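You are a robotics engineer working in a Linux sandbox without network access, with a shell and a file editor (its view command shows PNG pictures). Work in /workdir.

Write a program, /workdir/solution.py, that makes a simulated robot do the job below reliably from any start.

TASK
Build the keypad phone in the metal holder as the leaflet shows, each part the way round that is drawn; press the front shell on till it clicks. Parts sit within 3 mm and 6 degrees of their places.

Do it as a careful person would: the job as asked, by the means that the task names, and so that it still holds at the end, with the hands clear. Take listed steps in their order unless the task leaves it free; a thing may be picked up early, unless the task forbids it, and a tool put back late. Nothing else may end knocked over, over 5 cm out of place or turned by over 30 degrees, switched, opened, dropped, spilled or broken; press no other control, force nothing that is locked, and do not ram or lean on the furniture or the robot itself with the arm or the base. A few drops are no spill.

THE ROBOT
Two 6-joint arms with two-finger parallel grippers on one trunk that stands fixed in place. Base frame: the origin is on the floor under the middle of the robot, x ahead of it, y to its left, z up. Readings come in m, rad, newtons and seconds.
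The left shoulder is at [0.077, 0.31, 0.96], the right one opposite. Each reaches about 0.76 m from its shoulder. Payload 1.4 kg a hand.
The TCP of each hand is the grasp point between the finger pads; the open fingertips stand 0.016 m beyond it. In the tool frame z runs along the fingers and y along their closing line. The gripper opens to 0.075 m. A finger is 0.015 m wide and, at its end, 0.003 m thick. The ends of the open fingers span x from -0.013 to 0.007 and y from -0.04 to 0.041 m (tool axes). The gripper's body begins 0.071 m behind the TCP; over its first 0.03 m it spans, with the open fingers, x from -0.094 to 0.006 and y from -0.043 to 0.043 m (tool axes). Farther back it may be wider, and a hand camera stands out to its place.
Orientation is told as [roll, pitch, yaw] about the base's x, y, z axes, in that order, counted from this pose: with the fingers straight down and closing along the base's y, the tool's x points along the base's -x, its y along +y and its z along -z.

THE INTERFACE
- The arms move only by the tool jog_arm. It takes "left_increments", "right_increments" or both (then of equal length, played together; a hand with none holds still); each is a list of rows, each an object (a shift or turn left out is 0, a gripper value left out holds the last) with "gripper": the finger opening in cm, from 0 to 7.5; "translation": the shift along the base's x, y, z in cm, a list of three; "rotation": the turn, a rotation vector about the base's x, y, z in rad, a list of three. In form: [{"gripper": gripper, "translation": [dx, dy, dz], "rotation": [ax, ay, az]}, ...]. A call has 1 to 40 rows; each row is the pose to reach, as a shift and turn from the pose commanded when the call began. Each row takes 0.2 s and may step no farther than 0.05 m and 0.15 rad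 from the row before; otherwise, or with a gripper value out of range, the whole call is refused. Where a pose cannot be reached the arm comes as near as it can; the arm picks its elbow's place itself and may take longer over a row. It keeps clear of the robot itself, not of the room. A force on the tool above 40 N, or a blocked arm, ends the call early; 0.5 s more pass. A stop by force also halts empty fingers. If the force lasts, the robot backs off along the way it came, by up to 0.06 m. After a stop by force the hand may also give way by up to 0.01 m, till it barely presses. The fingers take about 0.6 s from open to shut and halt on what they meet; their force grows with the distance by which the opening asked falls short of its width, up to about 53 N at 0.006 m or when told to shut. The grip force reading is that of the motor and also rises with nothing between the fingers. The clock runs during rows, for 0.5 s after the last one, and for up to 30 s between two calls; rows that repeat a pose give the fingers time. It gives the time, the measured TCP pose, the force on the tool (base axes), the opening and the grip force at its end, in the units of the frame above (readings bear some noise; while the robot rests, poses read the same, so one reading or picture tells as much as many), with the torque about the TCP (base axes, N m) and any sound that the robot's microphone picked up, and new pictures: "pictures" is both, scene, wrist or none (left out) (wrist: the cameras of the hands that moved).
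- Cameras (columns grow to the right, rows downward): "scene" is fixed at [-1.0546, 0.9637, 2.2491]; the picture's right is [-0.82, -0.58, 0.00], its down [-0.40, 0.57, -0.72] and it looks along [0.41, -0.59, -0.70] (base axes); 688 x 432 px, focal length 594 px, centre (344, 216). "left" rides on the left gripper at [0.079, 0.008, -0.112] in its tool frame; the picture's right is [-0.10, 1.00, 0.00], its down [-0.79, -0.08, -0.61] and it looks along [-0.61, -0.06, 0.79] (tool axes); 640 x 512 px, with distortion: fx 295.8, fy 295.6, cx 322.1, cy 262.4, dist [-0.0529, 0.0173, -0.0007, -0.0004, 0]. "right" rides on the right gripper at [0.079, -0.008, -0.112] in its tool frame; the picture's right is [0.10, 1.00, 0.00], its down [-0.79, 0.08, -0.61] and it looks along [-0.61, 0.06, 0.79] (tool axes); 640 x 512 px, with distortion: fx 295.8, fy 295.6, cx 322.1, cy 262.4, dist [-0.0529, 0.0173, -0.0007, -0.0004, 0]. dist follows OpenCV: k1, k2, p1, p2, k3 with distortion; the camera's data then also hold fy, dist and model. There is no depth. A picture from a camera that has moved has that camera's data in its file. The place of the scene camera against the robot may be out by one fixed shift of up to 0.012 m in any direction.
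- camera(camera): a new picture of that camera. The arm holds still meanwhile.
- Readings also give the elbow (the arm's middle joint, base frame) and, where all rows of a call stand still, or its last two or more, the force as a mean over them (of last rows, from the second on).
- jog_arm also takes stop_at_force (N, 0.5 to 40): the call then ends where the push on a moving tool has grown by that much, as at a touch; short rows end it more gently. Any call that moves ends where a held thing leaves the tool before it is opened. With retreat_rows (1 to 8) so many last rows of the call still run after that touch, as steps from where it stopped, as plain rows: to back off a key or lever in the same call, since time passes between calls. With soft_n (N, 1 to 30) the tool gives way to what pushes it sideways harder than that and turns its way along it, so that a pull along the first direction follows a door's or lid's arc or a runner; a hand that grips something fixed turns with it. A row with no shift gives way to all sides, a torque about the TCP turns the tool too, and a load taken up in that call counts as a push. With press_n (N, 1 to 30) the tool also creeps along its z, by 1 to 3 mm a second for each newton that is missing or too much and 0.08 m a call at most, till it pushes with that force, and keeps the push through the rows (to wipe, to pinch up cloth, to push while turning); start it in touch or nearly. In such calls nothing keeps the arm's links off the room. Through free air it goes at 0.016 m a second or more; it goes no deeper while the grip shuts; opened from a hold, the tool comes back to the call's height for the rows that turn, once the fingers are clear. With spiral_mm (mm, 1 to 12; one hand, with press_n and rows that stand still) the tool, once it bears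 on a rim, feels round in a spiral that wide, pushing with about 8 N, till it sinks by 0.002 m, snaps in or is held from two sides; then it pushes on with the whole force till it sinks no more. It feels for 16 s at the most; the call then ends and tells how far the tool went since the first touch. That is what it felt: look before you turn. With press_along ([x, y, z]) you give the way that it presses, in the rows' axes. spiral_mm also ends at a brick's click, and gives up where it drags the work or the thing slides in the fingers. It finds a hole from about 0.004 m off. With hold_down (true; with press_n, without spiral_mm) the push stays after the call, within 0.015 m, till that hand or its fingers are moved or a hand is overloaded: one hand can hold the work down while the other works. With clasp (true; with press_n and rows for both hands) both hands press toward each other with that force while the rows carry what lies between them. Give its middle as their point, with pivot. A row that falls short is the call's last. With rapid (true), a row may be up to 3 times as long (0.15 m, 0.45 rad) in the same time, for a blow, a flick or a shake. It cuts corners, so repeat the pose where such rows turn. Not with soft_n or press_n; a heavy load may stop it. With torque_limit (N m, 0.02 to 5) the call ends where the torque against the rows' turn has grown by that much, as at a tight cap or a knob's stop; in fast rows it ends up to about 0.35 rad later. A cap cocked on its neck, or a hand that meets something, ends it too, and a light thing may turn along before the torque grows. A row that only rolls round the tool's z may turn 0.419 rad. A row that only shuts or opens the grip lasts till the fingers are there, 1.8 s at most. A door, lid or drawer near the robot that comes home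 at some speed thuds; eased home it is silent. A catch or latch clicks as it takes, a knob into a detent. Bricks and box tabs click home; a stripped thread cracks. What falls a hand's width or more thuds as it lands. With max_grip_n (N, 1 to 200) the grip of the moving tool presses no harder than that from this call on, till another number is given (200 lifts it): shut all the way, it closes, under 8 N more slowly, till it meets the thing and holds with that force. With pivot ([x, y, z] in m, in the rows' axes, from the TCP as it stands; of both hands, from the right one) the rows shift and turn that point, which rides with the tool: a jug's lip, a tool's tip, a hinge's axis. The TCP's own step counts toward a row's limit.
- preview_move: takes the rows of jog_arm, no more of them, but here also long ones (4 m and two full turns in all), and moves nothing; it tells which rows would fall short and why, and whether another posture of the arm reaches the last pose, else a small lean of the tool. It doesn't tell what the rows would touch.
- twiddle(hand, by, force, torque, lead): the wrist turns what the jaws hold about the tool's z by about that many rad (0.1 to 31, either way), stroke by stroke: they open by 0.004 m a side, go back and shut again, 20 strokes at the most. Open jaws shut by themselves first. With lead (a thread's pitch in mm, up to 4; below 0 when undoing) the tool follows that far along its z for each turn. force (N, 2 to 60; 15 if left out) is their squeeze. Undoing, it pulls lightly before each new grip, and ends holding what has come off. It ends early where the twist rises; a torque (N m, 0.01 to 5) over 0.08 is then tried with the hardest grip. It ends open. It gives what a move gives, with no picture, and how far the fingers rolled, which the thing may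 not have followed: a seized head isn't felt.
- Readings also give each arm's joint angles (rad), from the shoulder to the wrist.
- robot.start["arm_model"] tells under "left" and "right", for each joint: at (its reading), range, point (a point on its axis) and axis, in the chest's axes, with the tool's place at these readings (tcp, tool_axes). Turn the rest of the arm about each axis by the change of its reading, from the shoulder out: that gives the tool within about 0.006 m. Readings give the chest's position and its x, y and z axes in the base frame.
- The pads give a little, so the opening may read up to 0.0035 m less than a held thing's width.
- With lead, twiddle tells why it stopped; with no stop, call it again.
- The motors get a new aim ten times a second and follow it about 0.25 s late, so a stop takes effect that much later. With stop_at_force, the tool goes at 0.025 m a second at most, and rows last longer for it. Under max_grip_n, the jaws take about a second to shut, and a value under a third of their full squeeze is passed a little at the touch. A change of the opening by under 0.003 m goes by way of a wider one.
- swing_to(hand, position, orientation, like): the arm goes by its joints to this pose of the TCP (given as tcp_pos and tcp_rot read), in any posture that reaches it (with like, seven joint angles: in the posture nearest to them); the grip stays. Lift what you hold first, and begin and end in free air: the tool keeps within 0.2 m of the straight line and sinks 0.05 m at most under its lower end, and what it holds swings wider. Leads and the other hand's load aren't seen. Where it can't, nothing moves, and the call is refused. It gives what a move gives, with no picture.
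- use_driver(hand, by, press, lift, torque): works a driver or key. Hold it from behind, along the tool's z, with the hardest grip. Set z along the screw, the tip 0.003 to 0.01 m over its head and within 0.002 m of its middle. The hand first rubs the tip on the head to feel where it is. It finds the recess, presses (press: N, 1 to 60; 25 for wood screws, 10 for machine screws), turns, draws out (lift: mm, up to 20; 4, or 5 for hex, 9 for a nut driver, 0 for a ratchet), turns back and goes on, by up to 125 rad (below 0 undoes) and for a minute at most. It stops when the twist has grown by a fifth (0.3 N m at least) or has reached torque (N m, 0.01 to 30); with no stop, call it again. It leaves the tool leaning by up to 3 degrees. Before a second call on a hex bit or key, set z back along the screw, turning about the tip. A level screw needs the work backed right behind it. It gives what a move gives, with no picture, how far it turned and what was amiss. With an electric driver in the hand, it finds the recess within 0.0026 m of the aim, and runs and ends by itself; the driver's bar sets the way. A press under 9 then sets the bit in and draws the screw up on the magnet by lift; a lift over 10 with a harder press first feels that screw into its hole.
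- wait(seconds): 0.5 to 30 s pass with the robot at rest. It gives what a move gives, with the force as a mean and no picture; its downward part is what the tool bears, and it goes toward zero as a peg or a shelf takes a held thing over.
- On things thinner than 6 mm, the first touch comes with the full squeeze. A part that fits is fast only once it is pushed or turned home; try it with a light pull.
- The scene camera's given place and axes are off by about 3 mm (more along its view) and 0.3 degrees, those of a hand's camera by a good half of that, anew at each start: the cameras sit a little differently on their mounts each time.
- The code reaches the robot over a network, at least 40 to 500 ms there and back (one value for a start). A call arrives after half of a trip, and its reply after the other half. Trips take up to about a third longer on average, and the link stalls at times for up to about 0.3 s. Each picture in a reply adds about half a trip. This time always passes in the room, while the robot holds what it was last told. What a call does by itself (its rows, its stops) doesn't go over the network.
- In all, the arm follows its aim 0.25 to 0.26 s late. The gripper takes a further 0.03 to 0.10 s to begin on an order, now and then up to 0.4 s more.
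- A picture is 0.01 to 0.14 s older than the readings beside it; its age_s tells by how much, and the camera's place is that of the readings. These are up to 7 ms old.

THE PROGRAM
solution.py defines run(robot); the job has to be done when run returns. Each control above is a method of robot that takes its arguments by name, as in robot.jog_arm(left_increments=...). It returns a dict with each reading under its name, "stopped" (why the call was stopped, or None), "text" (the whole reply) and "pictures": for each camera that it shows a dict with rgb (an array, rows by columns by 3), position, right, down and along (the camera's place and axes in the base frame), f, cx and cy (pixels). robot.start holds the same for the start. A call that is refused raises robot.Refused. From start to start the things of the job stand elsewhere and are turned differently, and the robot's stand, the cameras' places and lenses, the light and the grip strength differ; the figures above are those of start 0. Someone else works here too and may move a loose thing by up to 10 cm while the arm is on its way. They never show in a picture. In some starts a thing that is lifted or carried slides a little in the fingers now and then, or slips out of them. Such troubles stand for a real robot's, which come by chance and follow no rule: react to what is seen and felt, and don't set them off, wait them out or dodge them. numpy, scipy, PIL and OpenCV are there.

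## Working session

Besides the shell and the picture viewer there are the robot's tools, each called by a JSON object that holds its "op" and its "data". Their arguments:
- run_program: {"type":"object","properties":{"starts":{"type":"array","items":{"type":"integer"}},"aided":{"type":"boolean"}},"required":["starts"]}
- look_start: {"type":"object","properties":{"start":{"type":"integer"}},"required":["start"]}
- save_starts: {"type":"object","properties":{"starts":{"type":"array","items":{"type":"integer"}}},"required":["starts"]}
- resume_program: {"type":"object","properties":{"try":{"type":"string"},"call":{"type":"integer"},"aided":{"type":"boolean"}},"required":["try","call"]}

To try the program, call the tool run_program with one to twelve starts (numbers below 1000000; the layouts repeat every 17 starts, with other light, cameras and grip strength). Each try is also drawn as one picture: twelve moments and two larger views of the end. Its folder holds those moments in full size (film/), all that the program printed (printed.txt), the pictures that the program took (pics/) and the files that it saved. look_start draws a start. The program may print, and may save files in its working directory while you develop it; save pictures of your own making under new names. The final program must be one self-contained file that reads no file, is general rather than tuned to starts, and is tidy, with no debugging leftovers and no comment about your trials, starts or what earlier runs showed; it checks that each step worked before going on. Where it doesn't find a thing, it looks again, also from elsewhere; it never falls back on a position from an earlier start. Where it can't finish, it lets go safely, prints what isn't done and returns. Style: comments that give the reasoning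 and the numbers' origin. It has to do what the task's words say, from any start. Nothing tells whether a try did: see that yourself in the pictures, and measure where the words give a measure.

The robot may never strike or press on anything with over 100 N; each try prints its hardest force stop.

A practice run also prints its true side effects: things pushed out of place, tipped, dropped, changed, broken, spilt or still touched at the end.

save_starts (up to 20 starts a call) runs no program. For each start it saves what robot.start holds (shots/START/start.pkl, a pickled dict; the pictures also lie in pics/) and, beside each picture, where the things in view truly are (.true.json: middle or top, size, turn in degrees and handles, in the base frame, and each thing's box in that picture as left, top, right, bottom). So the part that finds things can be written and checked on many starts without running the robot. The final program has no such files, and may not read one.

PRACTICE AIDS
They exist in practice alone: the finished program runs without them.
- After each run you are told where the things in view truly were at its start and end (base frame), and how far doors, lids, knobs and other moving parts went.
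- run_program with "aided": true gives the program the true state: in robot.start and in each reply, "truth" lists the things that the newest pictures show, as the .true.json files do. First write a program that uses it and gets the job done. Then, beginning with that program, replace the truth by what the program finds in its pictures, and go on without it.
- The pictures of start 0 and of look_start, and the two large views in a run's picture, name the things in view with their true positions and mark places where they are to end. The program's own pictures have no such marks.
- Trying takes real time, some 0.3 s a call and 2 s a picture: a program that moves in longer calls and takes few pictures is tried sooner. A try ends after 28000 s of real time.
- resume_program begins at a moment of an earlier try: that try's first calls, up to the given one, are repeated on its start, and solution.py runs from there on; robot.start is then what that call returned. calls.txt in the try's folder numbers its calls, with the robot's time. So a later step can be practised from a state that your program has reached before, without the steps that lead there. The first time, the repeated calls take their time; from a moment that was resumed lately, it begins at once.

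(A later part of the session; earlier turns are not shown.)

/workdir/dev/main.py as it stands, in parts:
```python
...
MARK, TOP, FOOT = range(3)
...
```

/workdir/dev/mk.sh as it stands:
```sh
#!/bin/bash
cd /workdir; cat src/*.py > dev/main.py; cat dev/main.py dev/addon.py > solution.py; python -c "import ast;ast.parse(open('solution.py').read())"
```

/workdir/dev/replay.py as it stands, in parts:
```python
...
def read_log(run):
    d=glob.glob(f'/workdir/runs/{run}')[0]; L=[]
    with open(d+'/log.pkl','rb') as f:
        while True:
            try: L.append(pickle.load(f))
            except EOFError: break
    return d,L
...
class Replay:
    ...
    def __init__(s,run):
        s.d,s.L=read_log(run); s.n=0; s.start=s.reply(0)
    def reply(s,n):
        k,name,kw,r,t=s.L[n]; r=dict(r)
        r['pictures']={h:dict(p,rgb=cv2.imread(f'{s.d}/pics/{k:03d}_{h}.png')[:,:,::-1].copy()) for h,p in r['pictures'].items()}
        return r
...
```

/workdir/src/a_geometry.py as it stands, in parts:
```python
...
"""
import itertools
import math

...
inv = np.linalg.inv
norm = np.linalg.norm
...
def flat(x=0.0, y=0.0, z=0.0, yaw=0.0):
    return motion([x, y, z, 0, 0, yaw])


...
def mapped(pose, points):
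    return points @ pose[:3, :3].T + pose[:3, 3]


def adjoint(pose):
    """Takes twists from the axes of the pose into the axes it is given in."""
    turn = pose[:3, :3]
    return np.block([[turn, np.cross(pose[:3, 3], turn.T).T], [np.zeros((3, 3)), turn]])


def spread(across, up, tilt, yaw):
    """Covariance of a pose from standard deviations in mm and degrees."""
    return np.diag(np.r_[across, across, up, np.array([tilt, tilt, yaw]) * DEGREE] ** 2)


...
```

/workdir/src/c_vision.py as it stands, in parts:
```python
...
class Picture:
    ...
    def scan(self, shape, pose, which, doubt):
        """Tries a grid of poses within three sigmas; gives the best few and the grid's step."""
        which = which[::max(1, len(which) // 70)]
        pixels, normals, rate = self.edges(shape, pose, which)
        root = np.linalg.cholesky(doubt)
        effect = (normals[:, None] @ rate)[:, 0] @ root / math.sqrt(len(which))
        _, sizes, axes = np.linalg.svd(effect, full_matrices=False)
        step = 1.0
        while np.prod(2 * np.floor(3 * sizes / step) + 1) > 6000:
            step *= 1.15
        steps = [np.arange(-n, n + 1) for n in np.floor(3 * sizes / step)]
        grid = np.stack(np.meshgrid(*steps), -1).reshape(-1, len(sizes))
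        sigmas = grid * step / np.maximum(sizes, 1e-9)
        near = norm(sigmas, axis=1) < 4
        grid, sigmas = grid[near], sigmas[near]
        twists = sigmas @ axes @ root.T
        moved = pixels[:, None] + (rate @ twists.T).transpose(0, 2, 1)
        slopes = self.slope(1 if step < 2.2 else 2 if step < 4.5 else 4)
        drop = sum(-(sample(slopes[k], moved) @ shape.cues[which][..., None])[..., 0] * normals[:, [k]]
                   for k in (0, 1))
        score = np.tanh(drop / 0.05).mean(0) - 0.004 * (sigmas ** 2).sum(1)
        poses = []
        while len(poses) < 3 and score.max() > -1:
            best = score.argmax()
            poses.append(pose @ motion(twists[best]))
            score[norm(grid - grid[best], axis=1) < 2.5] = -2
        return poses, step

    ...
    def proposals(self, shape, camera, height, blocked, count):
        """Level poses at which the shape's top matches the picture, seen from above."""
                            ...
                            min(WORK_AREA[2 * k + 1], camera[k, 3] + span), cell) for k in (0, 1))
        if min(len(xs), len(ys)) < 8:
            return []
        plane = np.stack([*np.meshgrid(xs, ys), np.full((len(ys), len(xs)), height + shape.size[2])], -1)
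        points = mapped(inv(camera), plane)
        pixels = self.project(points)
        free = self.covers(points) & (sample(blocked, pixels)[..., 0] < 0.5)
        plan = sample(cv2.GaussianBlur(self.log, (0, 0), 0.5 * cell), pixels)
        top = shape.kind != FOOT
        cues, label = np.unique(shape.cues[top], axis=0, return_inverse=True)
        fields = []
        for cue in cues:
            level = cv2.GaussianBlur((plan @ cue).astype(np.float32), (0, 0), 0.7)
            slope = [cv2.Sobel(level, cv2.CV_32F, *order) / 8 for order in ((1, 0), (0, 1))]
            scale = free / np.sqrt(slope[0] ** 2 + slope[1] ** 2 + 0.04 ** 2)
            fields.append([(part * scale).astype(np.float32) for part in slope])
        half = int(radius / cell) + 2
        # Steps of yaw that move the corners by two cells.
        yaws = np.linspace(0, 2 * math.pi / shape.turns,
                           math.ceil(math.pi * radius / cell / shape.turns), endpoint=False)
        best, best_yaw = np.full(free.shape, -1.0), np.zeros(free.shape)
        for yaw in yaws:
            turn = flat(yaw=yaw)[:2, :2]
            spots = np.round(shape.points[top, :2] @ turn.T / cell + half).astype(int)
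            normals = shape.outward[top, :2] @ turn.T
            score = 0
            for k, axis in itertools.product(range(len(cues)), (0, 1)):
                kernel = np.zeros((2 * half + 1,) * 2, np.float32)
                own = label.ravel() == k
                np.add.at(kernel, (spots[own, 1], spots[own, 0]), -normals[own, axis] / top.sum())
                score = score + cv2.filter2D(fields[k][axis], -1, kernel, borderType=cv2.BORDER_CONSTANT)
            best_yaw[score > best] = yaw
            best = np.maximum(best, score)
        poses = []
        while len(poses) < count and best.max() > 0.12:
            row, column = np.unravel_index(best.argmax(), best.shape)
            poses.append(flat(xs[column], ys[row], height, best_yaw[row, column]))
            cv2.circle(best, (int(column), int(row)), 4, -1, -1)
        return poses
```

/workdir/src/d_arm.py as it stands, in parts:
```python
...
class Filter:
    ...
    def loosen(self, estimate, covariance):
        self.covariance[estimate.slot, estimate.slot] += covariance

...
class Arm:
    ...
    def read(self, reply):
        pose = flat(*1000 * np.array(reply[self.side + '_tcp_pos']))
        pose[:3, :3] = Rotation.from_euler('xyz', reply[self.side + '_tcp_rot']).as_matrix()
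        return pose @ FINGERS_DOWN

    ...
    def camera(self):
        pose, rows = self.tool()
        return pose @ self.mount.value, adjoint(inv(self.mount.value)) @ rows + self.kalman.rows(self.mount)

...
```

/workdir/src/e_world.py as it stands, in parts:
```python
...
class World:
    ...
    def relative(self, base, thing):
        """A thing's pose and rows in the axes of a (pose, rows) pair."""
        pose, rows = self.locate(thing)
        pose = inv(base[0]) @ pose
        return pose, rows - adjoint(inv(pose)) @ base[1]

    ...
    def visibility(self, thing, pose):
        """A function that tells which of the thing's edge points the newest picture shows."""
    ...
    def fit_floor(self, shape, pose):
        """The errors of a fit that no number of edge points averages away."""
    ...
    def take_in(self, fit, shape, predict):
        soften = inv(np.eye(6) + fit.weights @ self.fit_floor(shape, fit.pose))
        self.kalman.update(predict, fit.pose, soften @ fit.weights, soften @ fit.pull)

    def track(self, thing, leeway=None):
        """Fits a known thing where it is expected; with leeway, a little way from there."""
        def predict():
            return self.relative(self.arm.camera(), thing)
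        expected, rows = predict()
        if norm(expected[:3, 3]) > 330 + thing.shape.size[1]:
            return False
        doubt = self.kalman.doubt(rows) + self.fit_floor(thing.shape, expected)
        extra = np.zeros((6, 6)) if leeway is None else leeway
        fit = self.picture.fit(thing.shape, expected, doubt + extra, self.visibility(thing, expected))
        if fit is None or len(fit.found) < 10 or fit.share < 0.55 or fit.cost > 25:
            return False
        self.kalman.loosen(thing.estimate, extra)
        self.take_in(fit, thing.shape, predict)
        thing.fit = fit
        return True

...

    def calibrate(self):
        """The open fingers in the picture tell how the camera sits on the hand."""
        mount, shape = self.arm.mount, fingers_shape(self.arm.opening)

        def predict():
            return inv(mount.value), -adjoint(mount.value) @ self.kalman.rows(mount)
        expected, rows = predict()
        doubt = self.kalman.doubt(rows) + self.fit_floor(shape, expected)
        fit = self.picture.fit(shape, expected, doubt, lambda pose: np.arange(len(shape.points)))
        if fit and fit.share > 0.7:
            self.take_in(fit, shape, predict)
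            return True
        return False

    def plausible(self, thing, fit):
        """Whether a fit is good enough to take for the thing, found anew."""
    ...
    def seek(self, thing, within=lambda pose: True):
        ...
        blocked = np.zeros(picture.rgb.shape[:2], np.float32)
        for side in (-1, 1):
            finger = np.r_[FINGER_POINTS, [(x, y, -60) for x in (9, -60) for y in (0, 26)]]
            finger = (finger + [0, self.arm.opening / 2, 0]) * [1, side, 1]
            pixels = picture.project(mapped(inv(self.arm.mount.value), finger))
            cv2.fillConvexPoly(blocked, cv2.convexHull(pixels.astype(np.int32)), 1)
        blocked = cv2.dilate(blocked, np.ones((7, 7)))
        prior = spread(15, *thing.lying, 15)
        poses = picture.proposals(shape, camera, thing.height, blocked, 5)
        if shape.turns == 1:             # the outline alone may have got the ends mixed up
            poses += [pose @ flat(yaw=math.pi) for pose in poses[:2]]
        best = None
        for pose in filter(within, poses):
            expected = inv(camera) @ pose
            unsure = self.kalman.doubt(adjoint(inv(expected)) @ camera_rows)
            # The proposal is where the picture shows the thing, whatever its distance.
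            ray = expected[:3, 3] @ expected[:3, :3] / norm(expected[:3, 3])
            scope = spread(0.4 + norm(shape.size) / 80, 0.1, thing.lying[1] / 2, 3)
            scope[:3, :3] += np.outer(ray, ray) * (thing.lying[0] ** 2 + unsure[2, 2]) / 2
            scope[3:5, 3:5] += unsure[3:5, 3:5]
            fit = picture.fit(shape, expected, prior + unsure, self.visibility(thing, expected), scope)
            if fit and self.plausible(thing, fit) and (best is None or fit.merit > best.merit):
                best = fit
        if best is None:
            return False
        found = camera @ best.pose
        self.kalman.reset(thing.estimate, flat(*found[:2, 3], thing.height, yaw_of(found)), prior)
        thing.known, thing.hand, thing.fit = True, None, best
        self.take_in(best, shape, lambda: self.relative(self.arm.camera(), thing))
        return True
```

View /tmp/a.png

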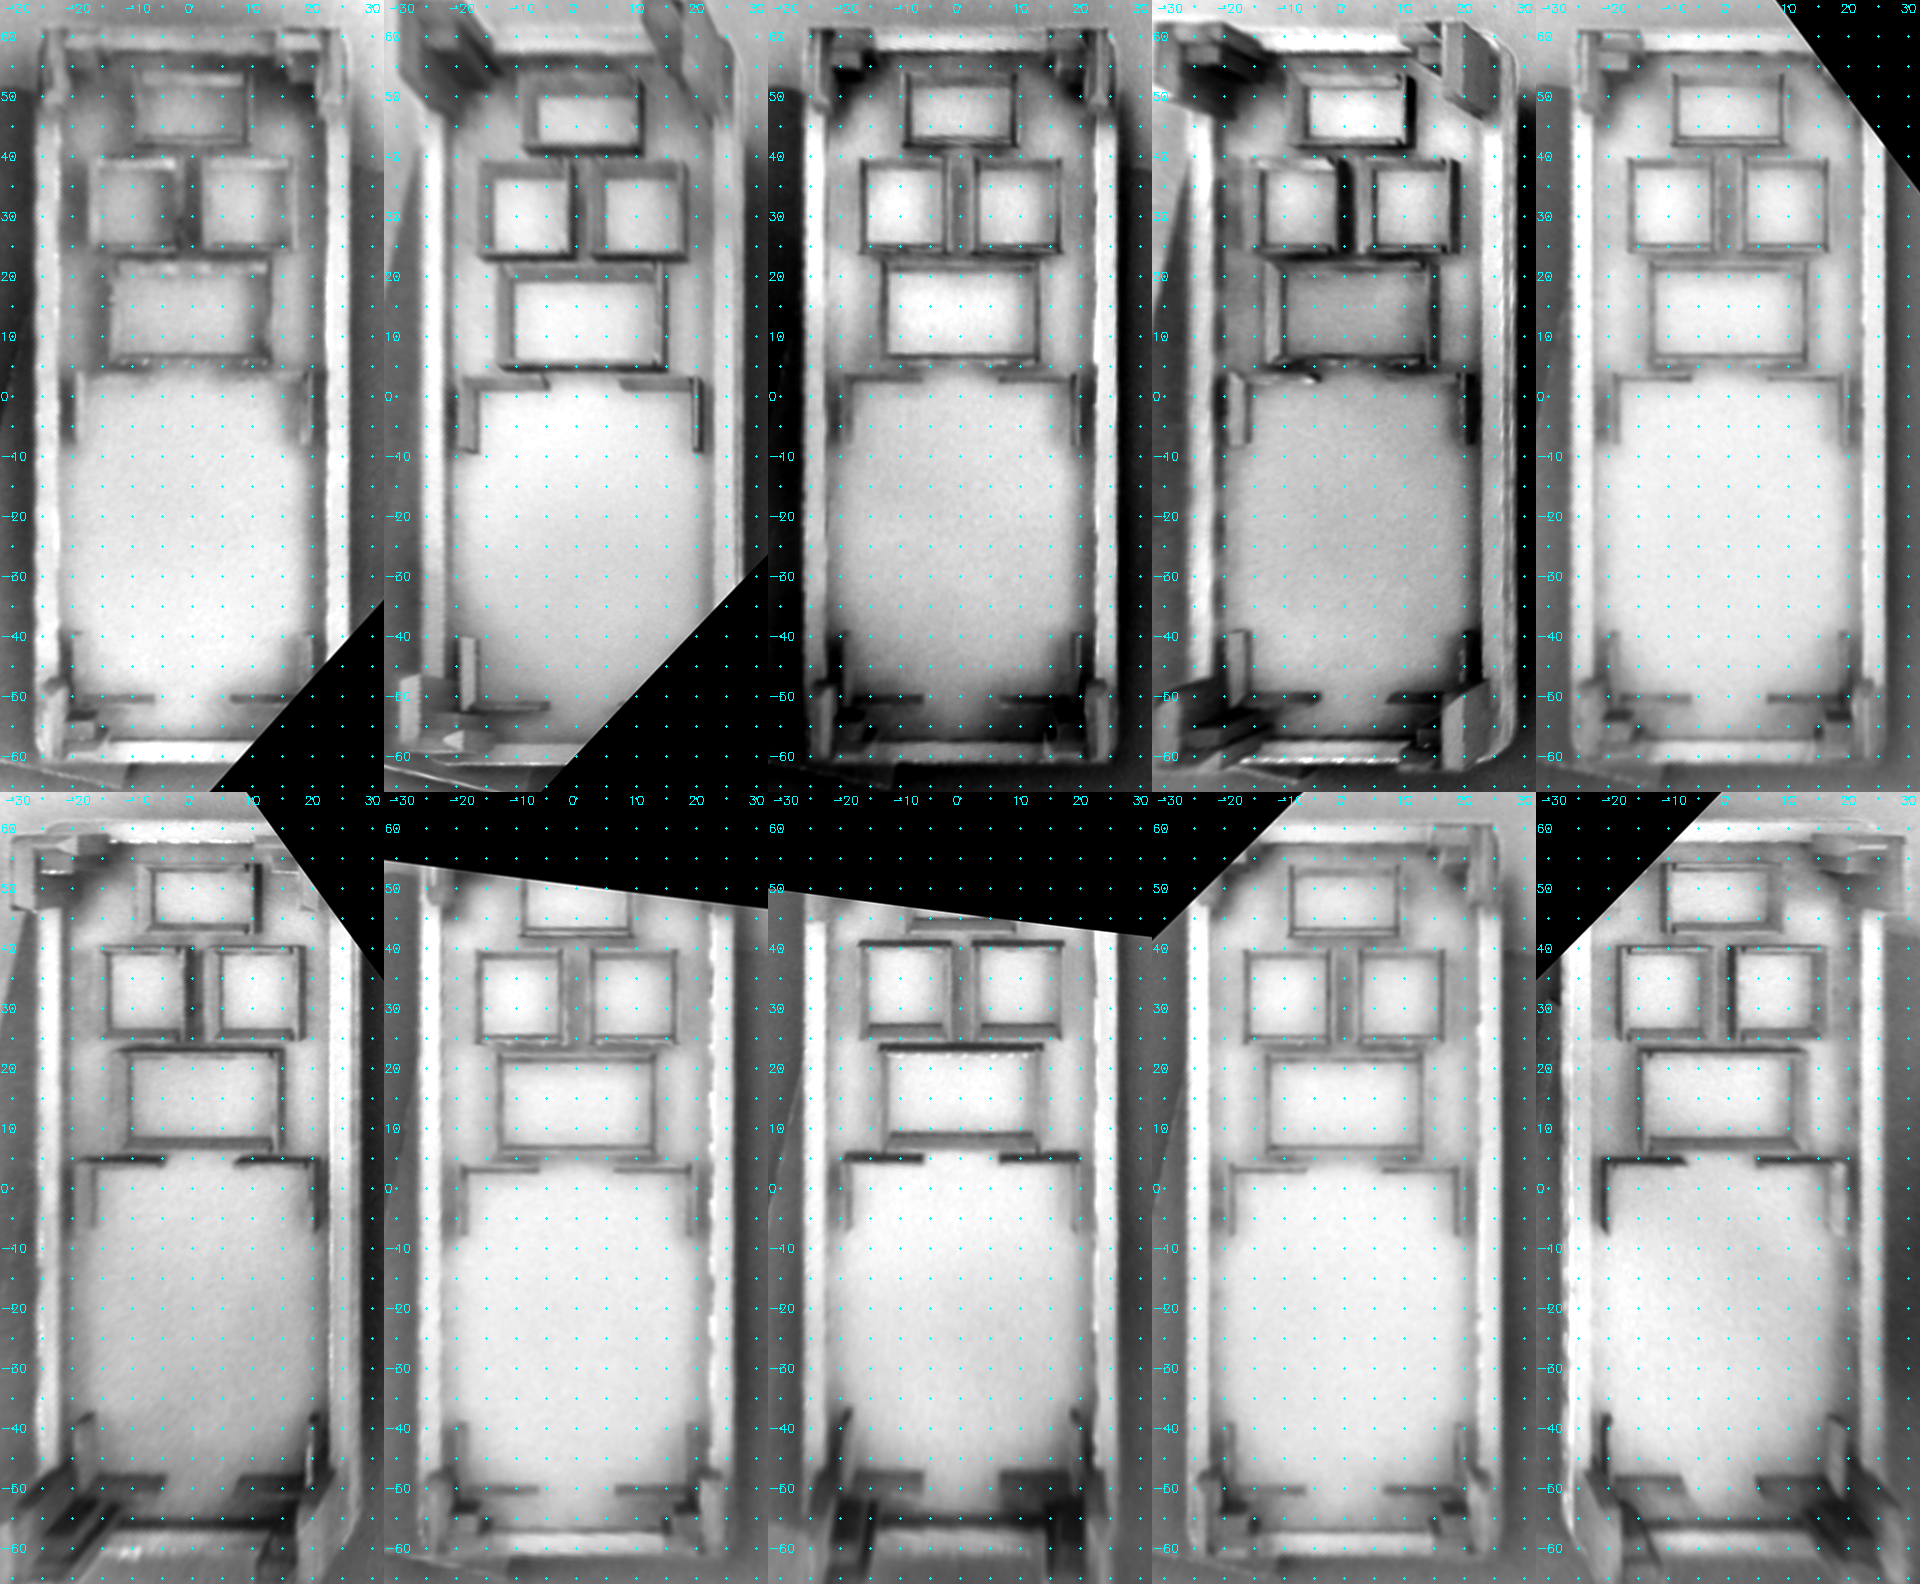

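```bash
cd /workdir; ls runs/008_start0/pics | grep png | tr '\n' ' '; python - <<'E'
import sys; sys.path.insert(0,'dev')
from replay import *
d,L=read_log('008_start0')
for n,name,k,r,t in L: print(n,name,[(a,len(b)) for a,b in k.items()],list(r['pictures']),r['time'],round(t-L[0][4],1))
E
```

```text
000_left.png 000_right.png 000_scene.png 002_left.png 004_left.png 005_left.png 007_left.png 008_left.png 010_left.png 011_left.png 014_right.png 016_right.png 017_right.png 019_right.png 020_right.png 022_right.png 023_right.png 0 start [] ['scene', 'right', 'left'] 0.0 0.0
1 jog_arm [('right_increments', 12)] [] 3.1 2.3
2 jog_arm [('left_increments', 22), ('pictures', 5)] ['left'] 8.1 7.6
3 jog_arm [('left_increments', 15), ('pictures', 5)] ['left'] 11.8 11.3
4 jog_arm [('left_increments', 14), ('pictures', 5)] ['left'] 15.3 14.5
5 jog_arm [('left_increments', 14), ('pictures', 5)] ['left'] 18.9 18.5
6 jog_arm [('left_increments', 14), ('pictures', 5)] ['left'] 22.4 22.0
7 jog_arm [('left_increments', 19), ('pictures', 5)] ['left'] 26.9 26.1
8 jog_arm [('left_increments', 15), ('pictures', 5)] ['left'] 30.6 29.7
9 jog_arm [('left_increments', 20)] [] 35.4 33.0
10 jog_arm [('right_increments', 20), ('pictures', 5)] ['right'] 40.0 37.3
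11 jog_arm [('right_increments', 14), ('pictures', 5)] ['right'] 43.5 41.3
12 jog_arm [('right_increments', 14), ('pictures', 5)] ['right'] 47.0 45.0
13 jog_arm [('right_increments', 14), ('pictures', 5)] ['right'] 50.5 48.7
14 jog_arm [('right_increments', 14), ('pictures', 5)] ['right'] 54.1 52.4
15 jog_arm [('right_increments', 19), ('pictures', 5)] ['right'] 58.6 57.6
16 jog_arm [('right_increments', 15), ('pictures', 5)] ['right'] 62.3 61.4
17 jog_arm [('right_increments', 20)] [] 67.0 65.1
```

```bash
cd /workdir; python - <<'E'
import re
s=open('dev/replay.py').read()
s=s.replace("s.d,s.L=read_log(run); s.n=0; s.start=s.reply(0)","""s.d,s.L=read_log(run); s.n=0; s.files={}
        for h in('left','right','scene'):
            F=sorted(glob.glob(f'{s.d}/pics/*_{h}.png'),key=lambda f:int(f.split('/')[-1].split('_')[0]))
            for l,f in zip([l for l in s.L if h in l[3]['pictures']],F): s.files[l[0],h]=f
        s.start=s.reply(0)""")
s=s.replace("cv2.imread(f'{s.d}/pics/{k:03d}_{h}.png')","cv2.imread(s.files[k,h])")
open('dev/replay.py','w').write(s)
E
export OMP_NUM_THREADS=1; python -m cProfile -o /tmp/prof dev/t_survey.py 008_start0; python -c "
import pstats; pstats.Stats('/tmp/prof').sort_stats('tottime').print_stats(12)" | tail -18
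```

```text
l 0 True 0.0 12.1s  | NEW  main bo:0.91,0.88/2 battery:0.93,0.88/1 display:0.74,0.46/0 loudspe:0.95,0.92/2
l 1 True 0.0 6.5s main bo:0.93/7 battery:0.91/3 loudspe:0.94/2 | NEW  front s:0.80,0.41/1 left ma:1.00,1.00/1 motor:0.86,0.75/0
l 2 True 0.1 5.4s left ma:0.88/1 front s:0.75/3 loudspe:1.00/1 motor:1.00/0 | NEW  holder:0.85,0.74/1 rear sh:0.91,0.88/0 torch:0.95,0.88/0 rear ca:0.94,0.94/2
l 3 True 0.2 3.6s holder:0.96/0 left ma:1.00/1 front s:0.77/2 main bo:0.93/1 rear sh:0.80/5 battery:1.00/1 display:0.80/0 loudspe:1.00/1 torch:0.80/0 rear ca:0.83/1 | NEW 
l 4 True 0.1 3.6s holder:0.93/1 left ma:1.00/0 main bo:0.99/1 rear sh:0.69/3 battery:0.95/1 | NEW 
l 5 True 0.1 2.7s holder:0.93/13 left ma:1.00/1 rear sh:0.58/2 battery:0.77/4 loudspe:0.99/1 | NEW 
l 6 True 0.1 2.7s holder:0.79/1 left ma:0.88/1 rear sh:0.68/2 battery:0.96/0 loudspe:1.00/2 torch:0.79/1 rear ca:0.85/1 motor:1.00/0 | NEW 
r 0 True 0.1 2.8s left ma:1.00/2 main bo:0.90/6 display:0.92/1 | NEW 
r 1 True 0.1 2.9s holder:0.94/3 left ma:1.00/1 front s:0.73/1 main bo:0.95/1 rear sh:0.89/9 display:0.91/1 | NEW  keypad:0.71,0.44/2
r 2 True 0.1 0.6s holder:0.97/3 left ma:1.00/0 front s:0.75/4 main bo:0.95/2 rear sh:0.98/2 keypad:0.88/3 display:0.95/1 | NEW  right m:0.98,0.98/1
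r 3 True 0.1 0.5s left ma:1.00/2 right m:0.98/20 front s:0.66/0 battery:1.00/7 loudspe:0.99/1 torch:0.71/2 | NEW 
r 4 True 0.1 0.4s holder:0.95/2 left ma:1.00/1 right m:0.94/0 main bo:0.97/1 rear sh:0.74/3 battery:0.89/3 display:0.81/0 | NEW 
r 5 True 0.1 0.3s holder:0.93/2 left ma:1.00/0 display:0.92/0 | NEW 
r 6 True 0.1 0.4s holder:0.89/2 left ma:1.00/0 right m:0.89/2 front s:0.72/1 main bo:0.93/2 rear sh:0.88/4 keypad:0.79/7 display:0.90/2 | NEW 
holder       [496.19 -30.87 750.  ] -90.6 0.0 sd z 0.09 None
left mat     [468.29 132.93 740.01] 88.3 0.0 sd z 0.1 None
right mat    [ 550.49 -189.35  739.99] 87.1 0.0 sd z 0.1 None
front shell  [ 627.09 -146.34  744.73] 87.1 0.2 sd z 0.38 ([0.638, -0.134], 0.744, -92.0, 0)
main board   [ 473.04 -135.56  752.06] -92.9 0.0 sd z 0.29 ([0.483, -0.125], 0.752, -92.0, 0)
rear shell   [514.25 -11.1  752.54] 158.0 3.5 sd z 0.29 ([0.523, 0.0], 0.75, 158.0, 4)
battery      [379.65 180.42 752.49] 88.4 0.5 sd z 0.38 ([0.386, 0.19], 0.752, 89.0, 0)
keypad       [ 602.09 -237.44  753.  ] -93.3 0.9 sd z 0.9 ([0.614, -0.225], 0.752, -92.0, 0)
display      [ 448.48 -229.57  752.27] 87.1 0.4 sd z 0.42 ([0.459, -0.219], 0.752, 88.0, 0)
loudspeaker  [459.55 178.23 752.16] 178.3 1.0 sd z 0.39 ([0.466, 0.189], 0.752, -1.0, 0)
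torch        [526.98  91.3  752.63] -2.1 0.6 sd z 0.42 ([0.535, 0.102], 0.752, -1.0, 0)
rear camera  [514.86 176.88 752.63] -1.5 2.2 sd z 0.59 ([0.521, 0.188], 0.752, -91.0, 0)
motor        [569.57 174.99 752.46] 39.0 0.3 sd z 1.22 ([0.576, 0.187], 0.752, -91.0, 0)
earpiece MISSING
   Ordered by: internal time
   List reduced from 2411 to 12 due to restriction <12>

   ncalls  tottime  percall  cumtime  percall filename:lineno(function)
     9034   36.820    0.004   36.820    0.004 {filter2D}
    31564    1.086    0.000    1.459    0.000 /workdir/dev/main.py:376(project)
       55    0.841    0.015   38.762    0.705 /workdir/dev/main.py:506(proposals)
   127652    0.731    0.000    0.731    0.000 {method 'reduce' of 'numpy.ufunc' objects}
    10498    0.438    0.000    0.793    0.000 /workdir/dev/main.py:102(hidden)
     7247    0.328    0.000    1.846    0.000 /workdir/dev/main.py:390(edges)
     5990    0.299    0.000    0.299    0.000 {remap}
     1735    0.256    0.000    1.144    0.001 /workdir/dev/main.py:402(match)
    43469    0.246    0.000    0.246    0.000 /workdir/dev/main.py:62(mapped)
      605    0.197    0.000    4.258    0.007 /workdir/dev/main.py:463(refine)
```

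View /tmp/a.png

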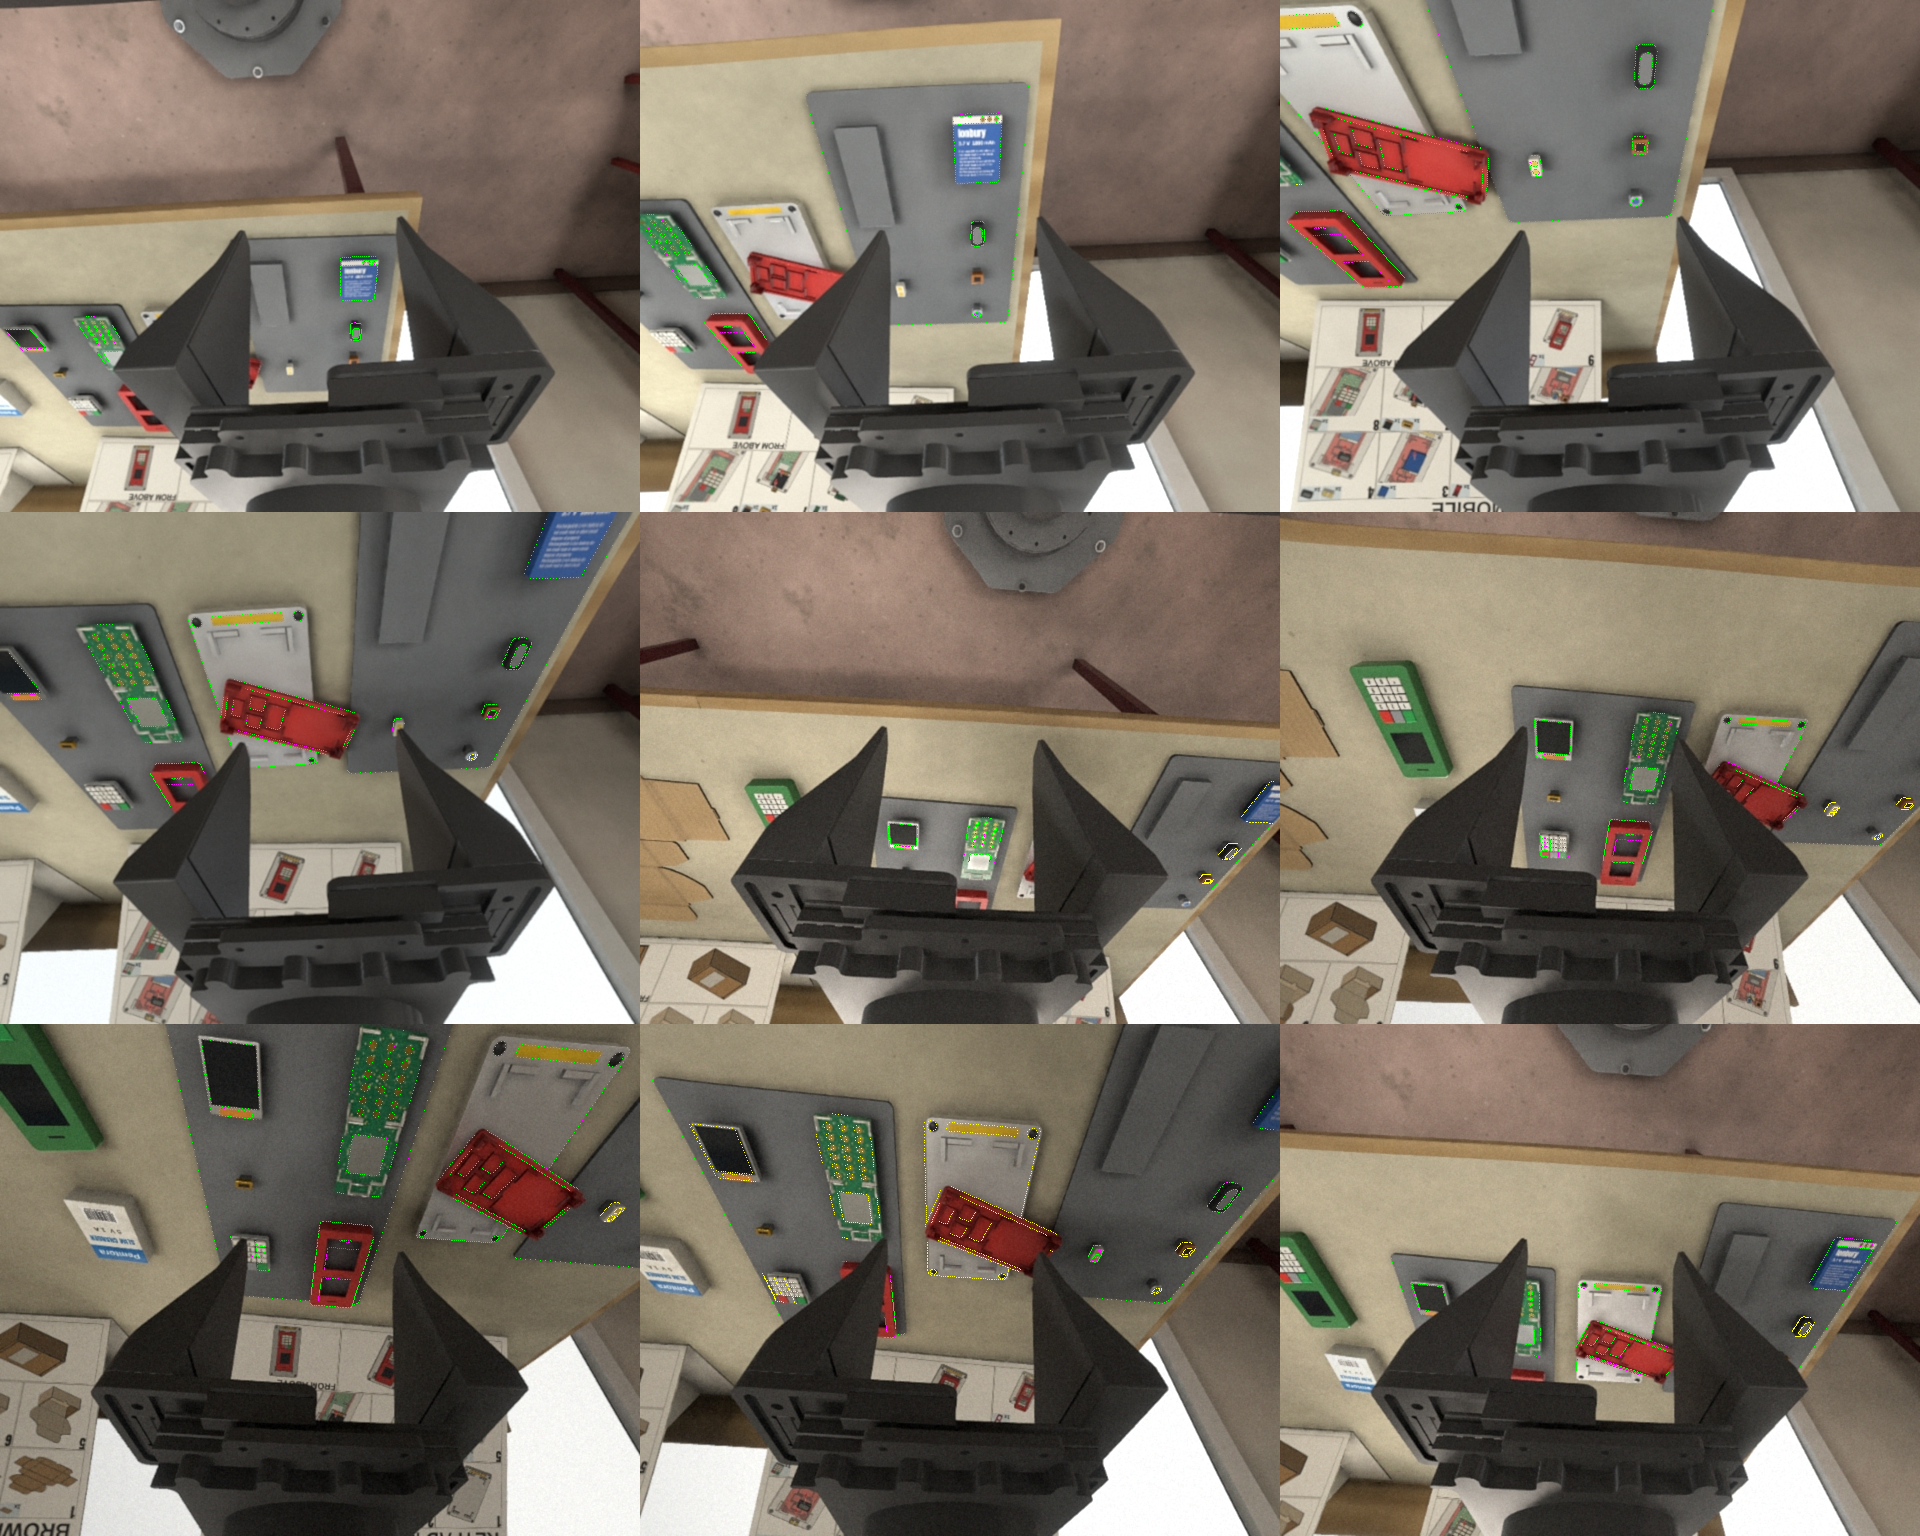

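```bash
cd /workdir; python - <<'E'
s=open('src/c_vision.py').read()
a=s.index("        top = shape.kind != FOOT\n"); b=s.index("        poses = []\n        while len(poses) < count")
s=s[:a]+'''        half = int(radius / cell) + 2

        @functools.cache
        def field(cue):
            """Direction in which the cue falls, fading out where it hardly does."""
            level = cv2.GaussianBlur((plan @ cue).astype(np.float32), (0, 0), 0.7)
            slope = np.stack([cv2.Sobel(level, cv2.CV_32F, *order) / 8 for order in ((1, 0), (0, 1))])
            return -slope * free / np.sqrt((slope ** 2).sum(0) + 0.04 ** 2)

        @functools.cache
        def agreement(cue, sixteenth):
            angle = sixteenth * math.pi / 8
            cosine = field(cue)[0] * math.cos(angle) + field(cue)[1] * math.sin(angle)
            return np.pad(cosine * np.abs(cosine), half).astype(np.float32)

        top = np.flatnonzero(shape.kind != FOOT)
        top = top[np.linspace(0, len(top) - 1, min(len(top), 110)).astype(int)]
        # Steps of yaw that move the corners by two cells.
        yaws = np.linspace(0, math.tau / shape.turns,
                           math.ceil(math.pi * radius / cell / shape.turns), endpoint=False)
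        best, best_yaw = np.full(free.shape, -1.0), np.zeros(free.shape)
        for yaw in yaws:
            spots = np.round(mapped(flat(yaw=yaw), shape.points[top]) / cell + half).astype(int)
            angles = np.arctan2(shape.outward[top, 1], shape.outward[top, 0]) + yaw
            score = np.zeros(free.shape, np.float32)
            for (column, row, _), cue, angle in zip(spots, shape.cues[top], angles):
                values = agreement(tuple(cue), round(angle * 8 / math.pi) % 16)
                score += values[row:row + len(ys), column:column + len(xs)]
            score /= len(top)
            best_yaw[score > best] = yaw
            best = np.maximum(best, score)
'''+s[b:]
s=s.replace("best.max() > 0.12","best.max() > 0.08")
open('src/c_vision.py','w').write(s)
s=open('src/a_geometry.py').read()
s=s.replace("import itertools\n","import functools\nimport itertools\n")
open('src/a_geometry.py','w').write(s)
s=open('src/e_world.py').read()
a=s.index("    def track(self"); b=s.index("    def calibrate(self")
s=s[:a]+'''    def fit_known(self, thing, leeway=0):
        """A known thing's fit where it is expected, or None."""
        expected, rows = self.relative(self.arm.camera(), thing)
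        if norm(expected[:3, 3]) > 330 + thing.shape.size[1]:
            return None
        doubt = self.kalman.doubt(rows) + self.fit_floor(thing.shape, expected) + leeway
        fit = self.picture.fit(thing.shape, expected, doubt, self.visibility(thing, expected))
        return fit if fit and len(fit.found) >= 10 and fit.share > 0.58 and fit.cost < 25 else None

    def track(self, thing, leeway=0):
        """Confirms a known thing; with leeway (a covariance), also if it has moved that much."""
        fit = self.fit_known(thing, leeway)
        if fit:
            self.kalman.loosen(thing.estimate, leeway)
            self.take_in(fit, thing.shape, lambda: self.relative(self.arm.camera(), thing))
            thing.fit = fit
        return fit is not None

    def look(self, arm):
        """Takes in the picture that came with the arm's last move."""
        self.arm, self.picture = arm, Picture(arm.reply['pictures'][arm.side])
        merits = {}
        for thing in self.things:
            thing.fit = None
            if thing.known and thing.hand in (None, arm):
                fit = self.fit_known(thing)
                merits[thing] = fit.merit if fit else -math.inf
        # The clearest fit goes first: it pins the camera down for the others.
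        for thing in sorted(merits, key=merits.get, reverse=True):
            self.track(thing)

'''+s[b:]
a=s.index("        poses = picture.proposals("); b=s.index("        if best is None:\n            return False")
s=s[:a]+'''        best = None
        for pose in filter(within, picture.proposals(shape, camera, thing.height, blocked, 5)):
            fits = []
            # An outline looks the same either way round, so both ways compete.
            for yaw in (0, math.pi) if shape.turns == 1 else (0,):
                expected = inv(camera) @ pose @ flat(yaw=yaw)
                unsure = self.kalman.doubt(adjoint(inv(expected)) @ camera_rows)
                # The proposal is where the picture shows the thing, whatever its distance.
                ray = expected[:3, 3] @ expected[:3, :3] / norm(expected[:3, 3])
                scope = spread(0.4 + norm(shape.size) / 80, 0.1, thing.lying[1] / 2, 3)
                scope[:3, :3] += np.outer(ray, ray) * (thing.lying[0] ** 2 + unsure[2, 2]) / 2
                scope[3:5, 3:5] += unsure[3:5, 3:5]
                fits.append(picture.fit(shape, expected, prior + unsure,
                                        self.visibility(thing, expected), scope))
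            fit = max(filter(None, fits), key=lambda fit: fit.merit, default=None)
            if fit and self.plausible(thing, fit) and (best is None or fit.merit > best.merit):
                best = fit
'''+s[b:]
open('src/e_world.py','w').write(s)
E
dev/mk.sh; export OMP_NUM_THREADS=1; for s in 0 4; do python dev/t_survey.py 008_start$s | cut -c1-250 > /tmp/o$s & done; wait;  for s in 8 16; do python dev/t_survey.py 008_start$s | cut -c1-250 > /tmp/o$s & done; wait; for s in 0 4 8 16; do sed 's/s .*| NEW/ NEW/' /tmp/o$s | grep -v 'NEW $'; done
```

```text
l 0 True 0.0 3.2 NEW  main bo:0.91,0.88/2 battery:0.93,0.88/1 loudspe:0.95,0.92/1
l 1 True 0.1 2.9 NEW  left ma:1.00,1.00/1 rear ca:0.71,0.55/1 motor:0.82,0.67/0
l 2 True 0.1 2.7 NEW  holder:0.85,0.74/1 rear sh:0.90,0.86/0 torch:0.96,0.92/0
l 3 True 0.2 2.0 NEW  display:0.83,0.62/0
r 2 True 0.1 1.3 NEW  right m:0.93,0.93/1
r 6 True 0.1 1.0 NEW  keypad:0.82,0.44/1
holder       [498.43 -29.95 749.98] -90.6 0.0 sd z 0.09 None
left mat     [470.48 133.82 740.01] 88.4 0.0 sd z 0.1 None
right mat    [ 552.41 -188.47  740.01] 87.1 0.0 sd z 0.1 None
front shell MISSING
main board   [ 475.39 -134.56  751.89] -92.9 0.0 sd z 0.28 ([0.483, -0.125], 0.752, -92.0, 0)
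rear shell   [516.69 -10.   752.26] 158.0 3.4 sd z 0.27 ([0.523, 0.0], 0.75, 158.0, 4)
battery      [381.83 181.25 752.39] 88.3 0.5 sd z 0.37 ([0.386, 0.19], 0.752, 89.0, 0)
keypad       [ 599.21 -238.04  757.28] -93.0 0.4 sd z 2.41 ([0.614, -0.225], 0.752, -92.0, 0)
display      [ 450.93 -228.58  751.93] 87.1 0.4 sd z 0.4 ([0.459, -0.219], 0.752, 88.0, 0)
loudspeaker  [461.76 179.08 752.15] 178.3 1.0 sd z 0.38 ([0.466, 0.189], 0.752, -1.0, 0)
torch        [529.52  92.07 752.18] -2.2 0.5 sd z 0.41 ([0.535, 0.102], 0.752, -1.0, 0)
rear camera  [517.05 177.78 752.53] 87.4 1.9 sd z 0.56 ([0.521, 0.188], 0.752, -91.0, 0)
motor        [571.82 175.94 752.34] 39.1 0.3 sd z 1.22 ([0.576, 0.187], 0.752, -91.0, 0)
earpiece MISSING
l 0 True 0.0 3.5 NEW  main bo:0.91,0.82/1 left ma:1.00,1.00/0 battery:0.93,0.92/0 display:1.00,1.00/0
l 1 True 0.0 2.5 NEW  loudspe:0.98,0.96/1 torch:0.89,0.75/1 rear ca:0.98,0.95/3
l 2 True 0.0 1.8 NEW  motor:1.00,1.00/0
l 3 True 0.1 2.1 NEW  rear sh:0.92,0.70/5
l 4 True 0.2 1.6 NEW  holder:0.75,0.69/0 right m:1.00,1.00/0
r 2 True 0.1 1.1 NEW  keypad:0.93,0.44/0
r 6 True 0.1 0.6 NEW  front s:0.95,0.79/3
holder       [409.68  30.32 749.97] -89.8 0.0 sd z 0.09 None
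left mat     [373.24 189.67 740.02] 87.6 0.0 sd z 0.1 None
right mat    [ 431.49 -163.26  740.01] 82.9 0.0 sd z 0.1 None
front shell  [ 514.86 -125.85  740.32] -97.1 0.4 sd z 1.22 ([0.507, -0.126], 0.744, -97.0, 0)
main board   [ 358.49 -103.6   752.17] -97.1 0.1 sd z 0.3 ([0.354, -0.104], 0.752, -97.0, 0)
rear shell   [436.43 -17.02 744.96] 90.3 18.1 sd z 1.08 ([0.429, -0.018], 0.74, 91.0, 20)
battery      [285.53 238.39 752.2 ] 87.7 0.4 sd z 0.52 ([0.282, 0.238], 0.752, 87.0, 0)
keypad       [ 482.8  -215.34  750.62] -97.4 0.9 sd z 0.54 ([0.476, -0.215], 0.752, -97.0, 0)
display      [ 327.16 -195.42  752.45] 82.8 0.2 sd z 0.42 ([0.322, -0.195], 0.752, 83.0, 0)
loudspeaker  [365.22 234.74 752.36] -1.7 1.8 sd z 0.58 ([0.361, 0.234], 0.752, -3.0, 0)
torch        [431.7  147.06 752.43] -2.5 0.7 sd z 0.42 ([0.428, 0.146], 0.752, -3.0, 0)
rear camera  [420.04 232.78 753.61] -2.1 1.5 sd z 0.9 ([0.416, 0.232], 0.752, -93.0, 0)
motor        [474.77 230.32 752.75] 38.8 0.8 sd z 0.53 ([0.471, 0.23], 0.752, -93.0, 0)
earpiece MISSING
l 0 True 0.0 3.4 NEW  main bo:0.85,0.76/1 battery:0.86,0.84/0 loudspe:0.93,0.88/0
l 1 True 0.1 3.0 NEW  holder:0.86,0.74/1 rear sh:0.78,0.62/2 left ma:0.93,0.93/0 rear ca:0.87,0.75/1 motor:1.00,1.00/0
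l 2 True 0.1 1.9 NEW  torch:0.88,0.71/0
r 0 True 0.1 1.3 NEW  display:0.82,0.54/0
r 1 True 0.1 1.1 NEW  right m:0.84,0.84/2
r 2 True 0.1 1.2 NEW  front s:0.72,0.65/1 keypad:0.85,0.44/0 earpiec:0.75,0.64/0
holder       [456.33 -69.54 749.95] -89.7 0.0 sd z 0.09 None
left mat     [454.92  95.82 740.04] 90.3 0.0 sd z 0.1 None
right mat    [ 487.63 -271.11  740.01] 87.2 0.0 sd z 0.1 None
front shell  [ 564.63 -227.75  744.44] -92.8 0.3 sd z 0.42 ([0.563, -0.229], 0.744, -93.0, 0)
main board   [ 410.33 -217.58  751.99] -92.7 0.2 sd z 0.31 ([0.408, -0.218], 0.752, -93.0, 0)
rear shell   [440.62 -29.48 751.43] 82.0 14.4 sd z 0.79 ([0.439, -0.028], 0.743, 82.0, 15)
battery      [365.   140.2  752.32] 90.3 0.2 sd z 0.36 ([0.365, 0.14], 0.752, 90.0, 0)
keypad       [ 540.96 -318.84  751.73] -92.6 0.6 sd z 0.85 ([0.538, -0.32], 0.752, -93.0, 0)
display      [ 386.25 -311.57  751.93] 87.5 0.3 sd z 0.83 ([0.383, -0.311], 0.752, 87.0, 0)
loudspeaker  [444.87 140.57 752.38] 0.6 1.2 sd z 0.38 ([0.445, 0.14], 0.752, 0.0, 0)
torch        [515.45  55.9  752.33] 0.5 0.1 sd z 0.38 ([0.515, 0.055], 0.752, 0.0, 0)
rear camera  [499.94 140.5  752.81] -0.3 2.3 sd z 0.45 ([0.5, 0.14], 0.752, -90.0, 0)
motor        [554.74 141.14 752.28] 38.7 0.5 sd z 0.61 ([0.555, 0.14], 0.752, -90.0, 0)
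earpiece     [ 461.47 -315.47  751.21] 86.9 1.5 sd z 0.86 ([0.458, -0.315], 0.752, -93.0, 0)
l 0 True 0.0 3.4 NEW  battery:0.96,0.90/0
l 1 True 0.0 3.4 NEW  left ma:1.00,1.00/0 torch:0.75,0.42/0 rear ca:0.81,0.75/0 motor:0.95,0.92/0
l 2 True 0.1 3.0 NEW  holder:0.89,0.81/2 loudspe:1.00,1.00/1
l 3 True 0.1 2.9 NEW  rear sh:0.82,0.62/0 earpiec:0.70,0.44/1
r 1 True 0.2 2.0 NEW  front s:0.91,0.50/4 right m:0.91,0.91/3 display:0.97,0.85/0
r 2 True 0.2 1.1 NEW  keypad:0.86,0.44/0
holder       [510.22 -19.86 749.98] -89.9 0.0 sd z 0.1 None
left mat     [497.07 126.03 740.02] 92.2 0.0 sd z 0.1 None
right mat    [ 486.28 -185.75  740.  ] 90.7 0.0 sd z 0.1 None
front shell  [ 551.41 -169.28  743.51] 93.7 0.2 sd z 0.54 ([0.574, -0.169], 0.744, 93.0, 0)
main board MISSING
rear shell   [ 466.1  -114.78  752.42] -177.2 0.4 sd z 1.07 ([0.46, -0.114], 0.752, -177.0, 0)
battery      [405.82 167.34 752.4 ] 92.2 0.6 sd z 0.46 ([0.401, 0.167], 0.752, 92.0, 0)
keypad       [ 542.96 -230.27  751.82] -89.3 0.6 sd z 0.62 ([0.565, -0.23], 0.752, -90.0, 0)
display      [ 387.86 -231.82  752.19] 90.5 0.1 sd z 0.49 ([0.41, -0.23], 0.752, 90.0, 0)
loudspeaker  [485.51 170.43 752.11] 2.4 1.0 sd z 0.53 ([0.481, 0.17], 0.752, 2.0, 0)
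torch        [559.03  88.28 752.2 ] 3.1 0.8 sd z 0.73 ([0.554, 0.088], 0.752, 2.0, 0)
rear camera  [540.54 172.47 752.38] 1.3 1.2 sd z 0.6 ([0.536, 0.172], 0.752, -88.0, 0)
motor        [593.43 174.67 754.04] 38.7 0.4 sd z 2.78 ([0.591, 0.174], 0.752, -88.0, 0)
earpiece     [ 491.2  -230.82  751.85] 90.2 0.3 sd z 4.91 ([0.485, -0.23], 0.752, -90.0, 0)
```

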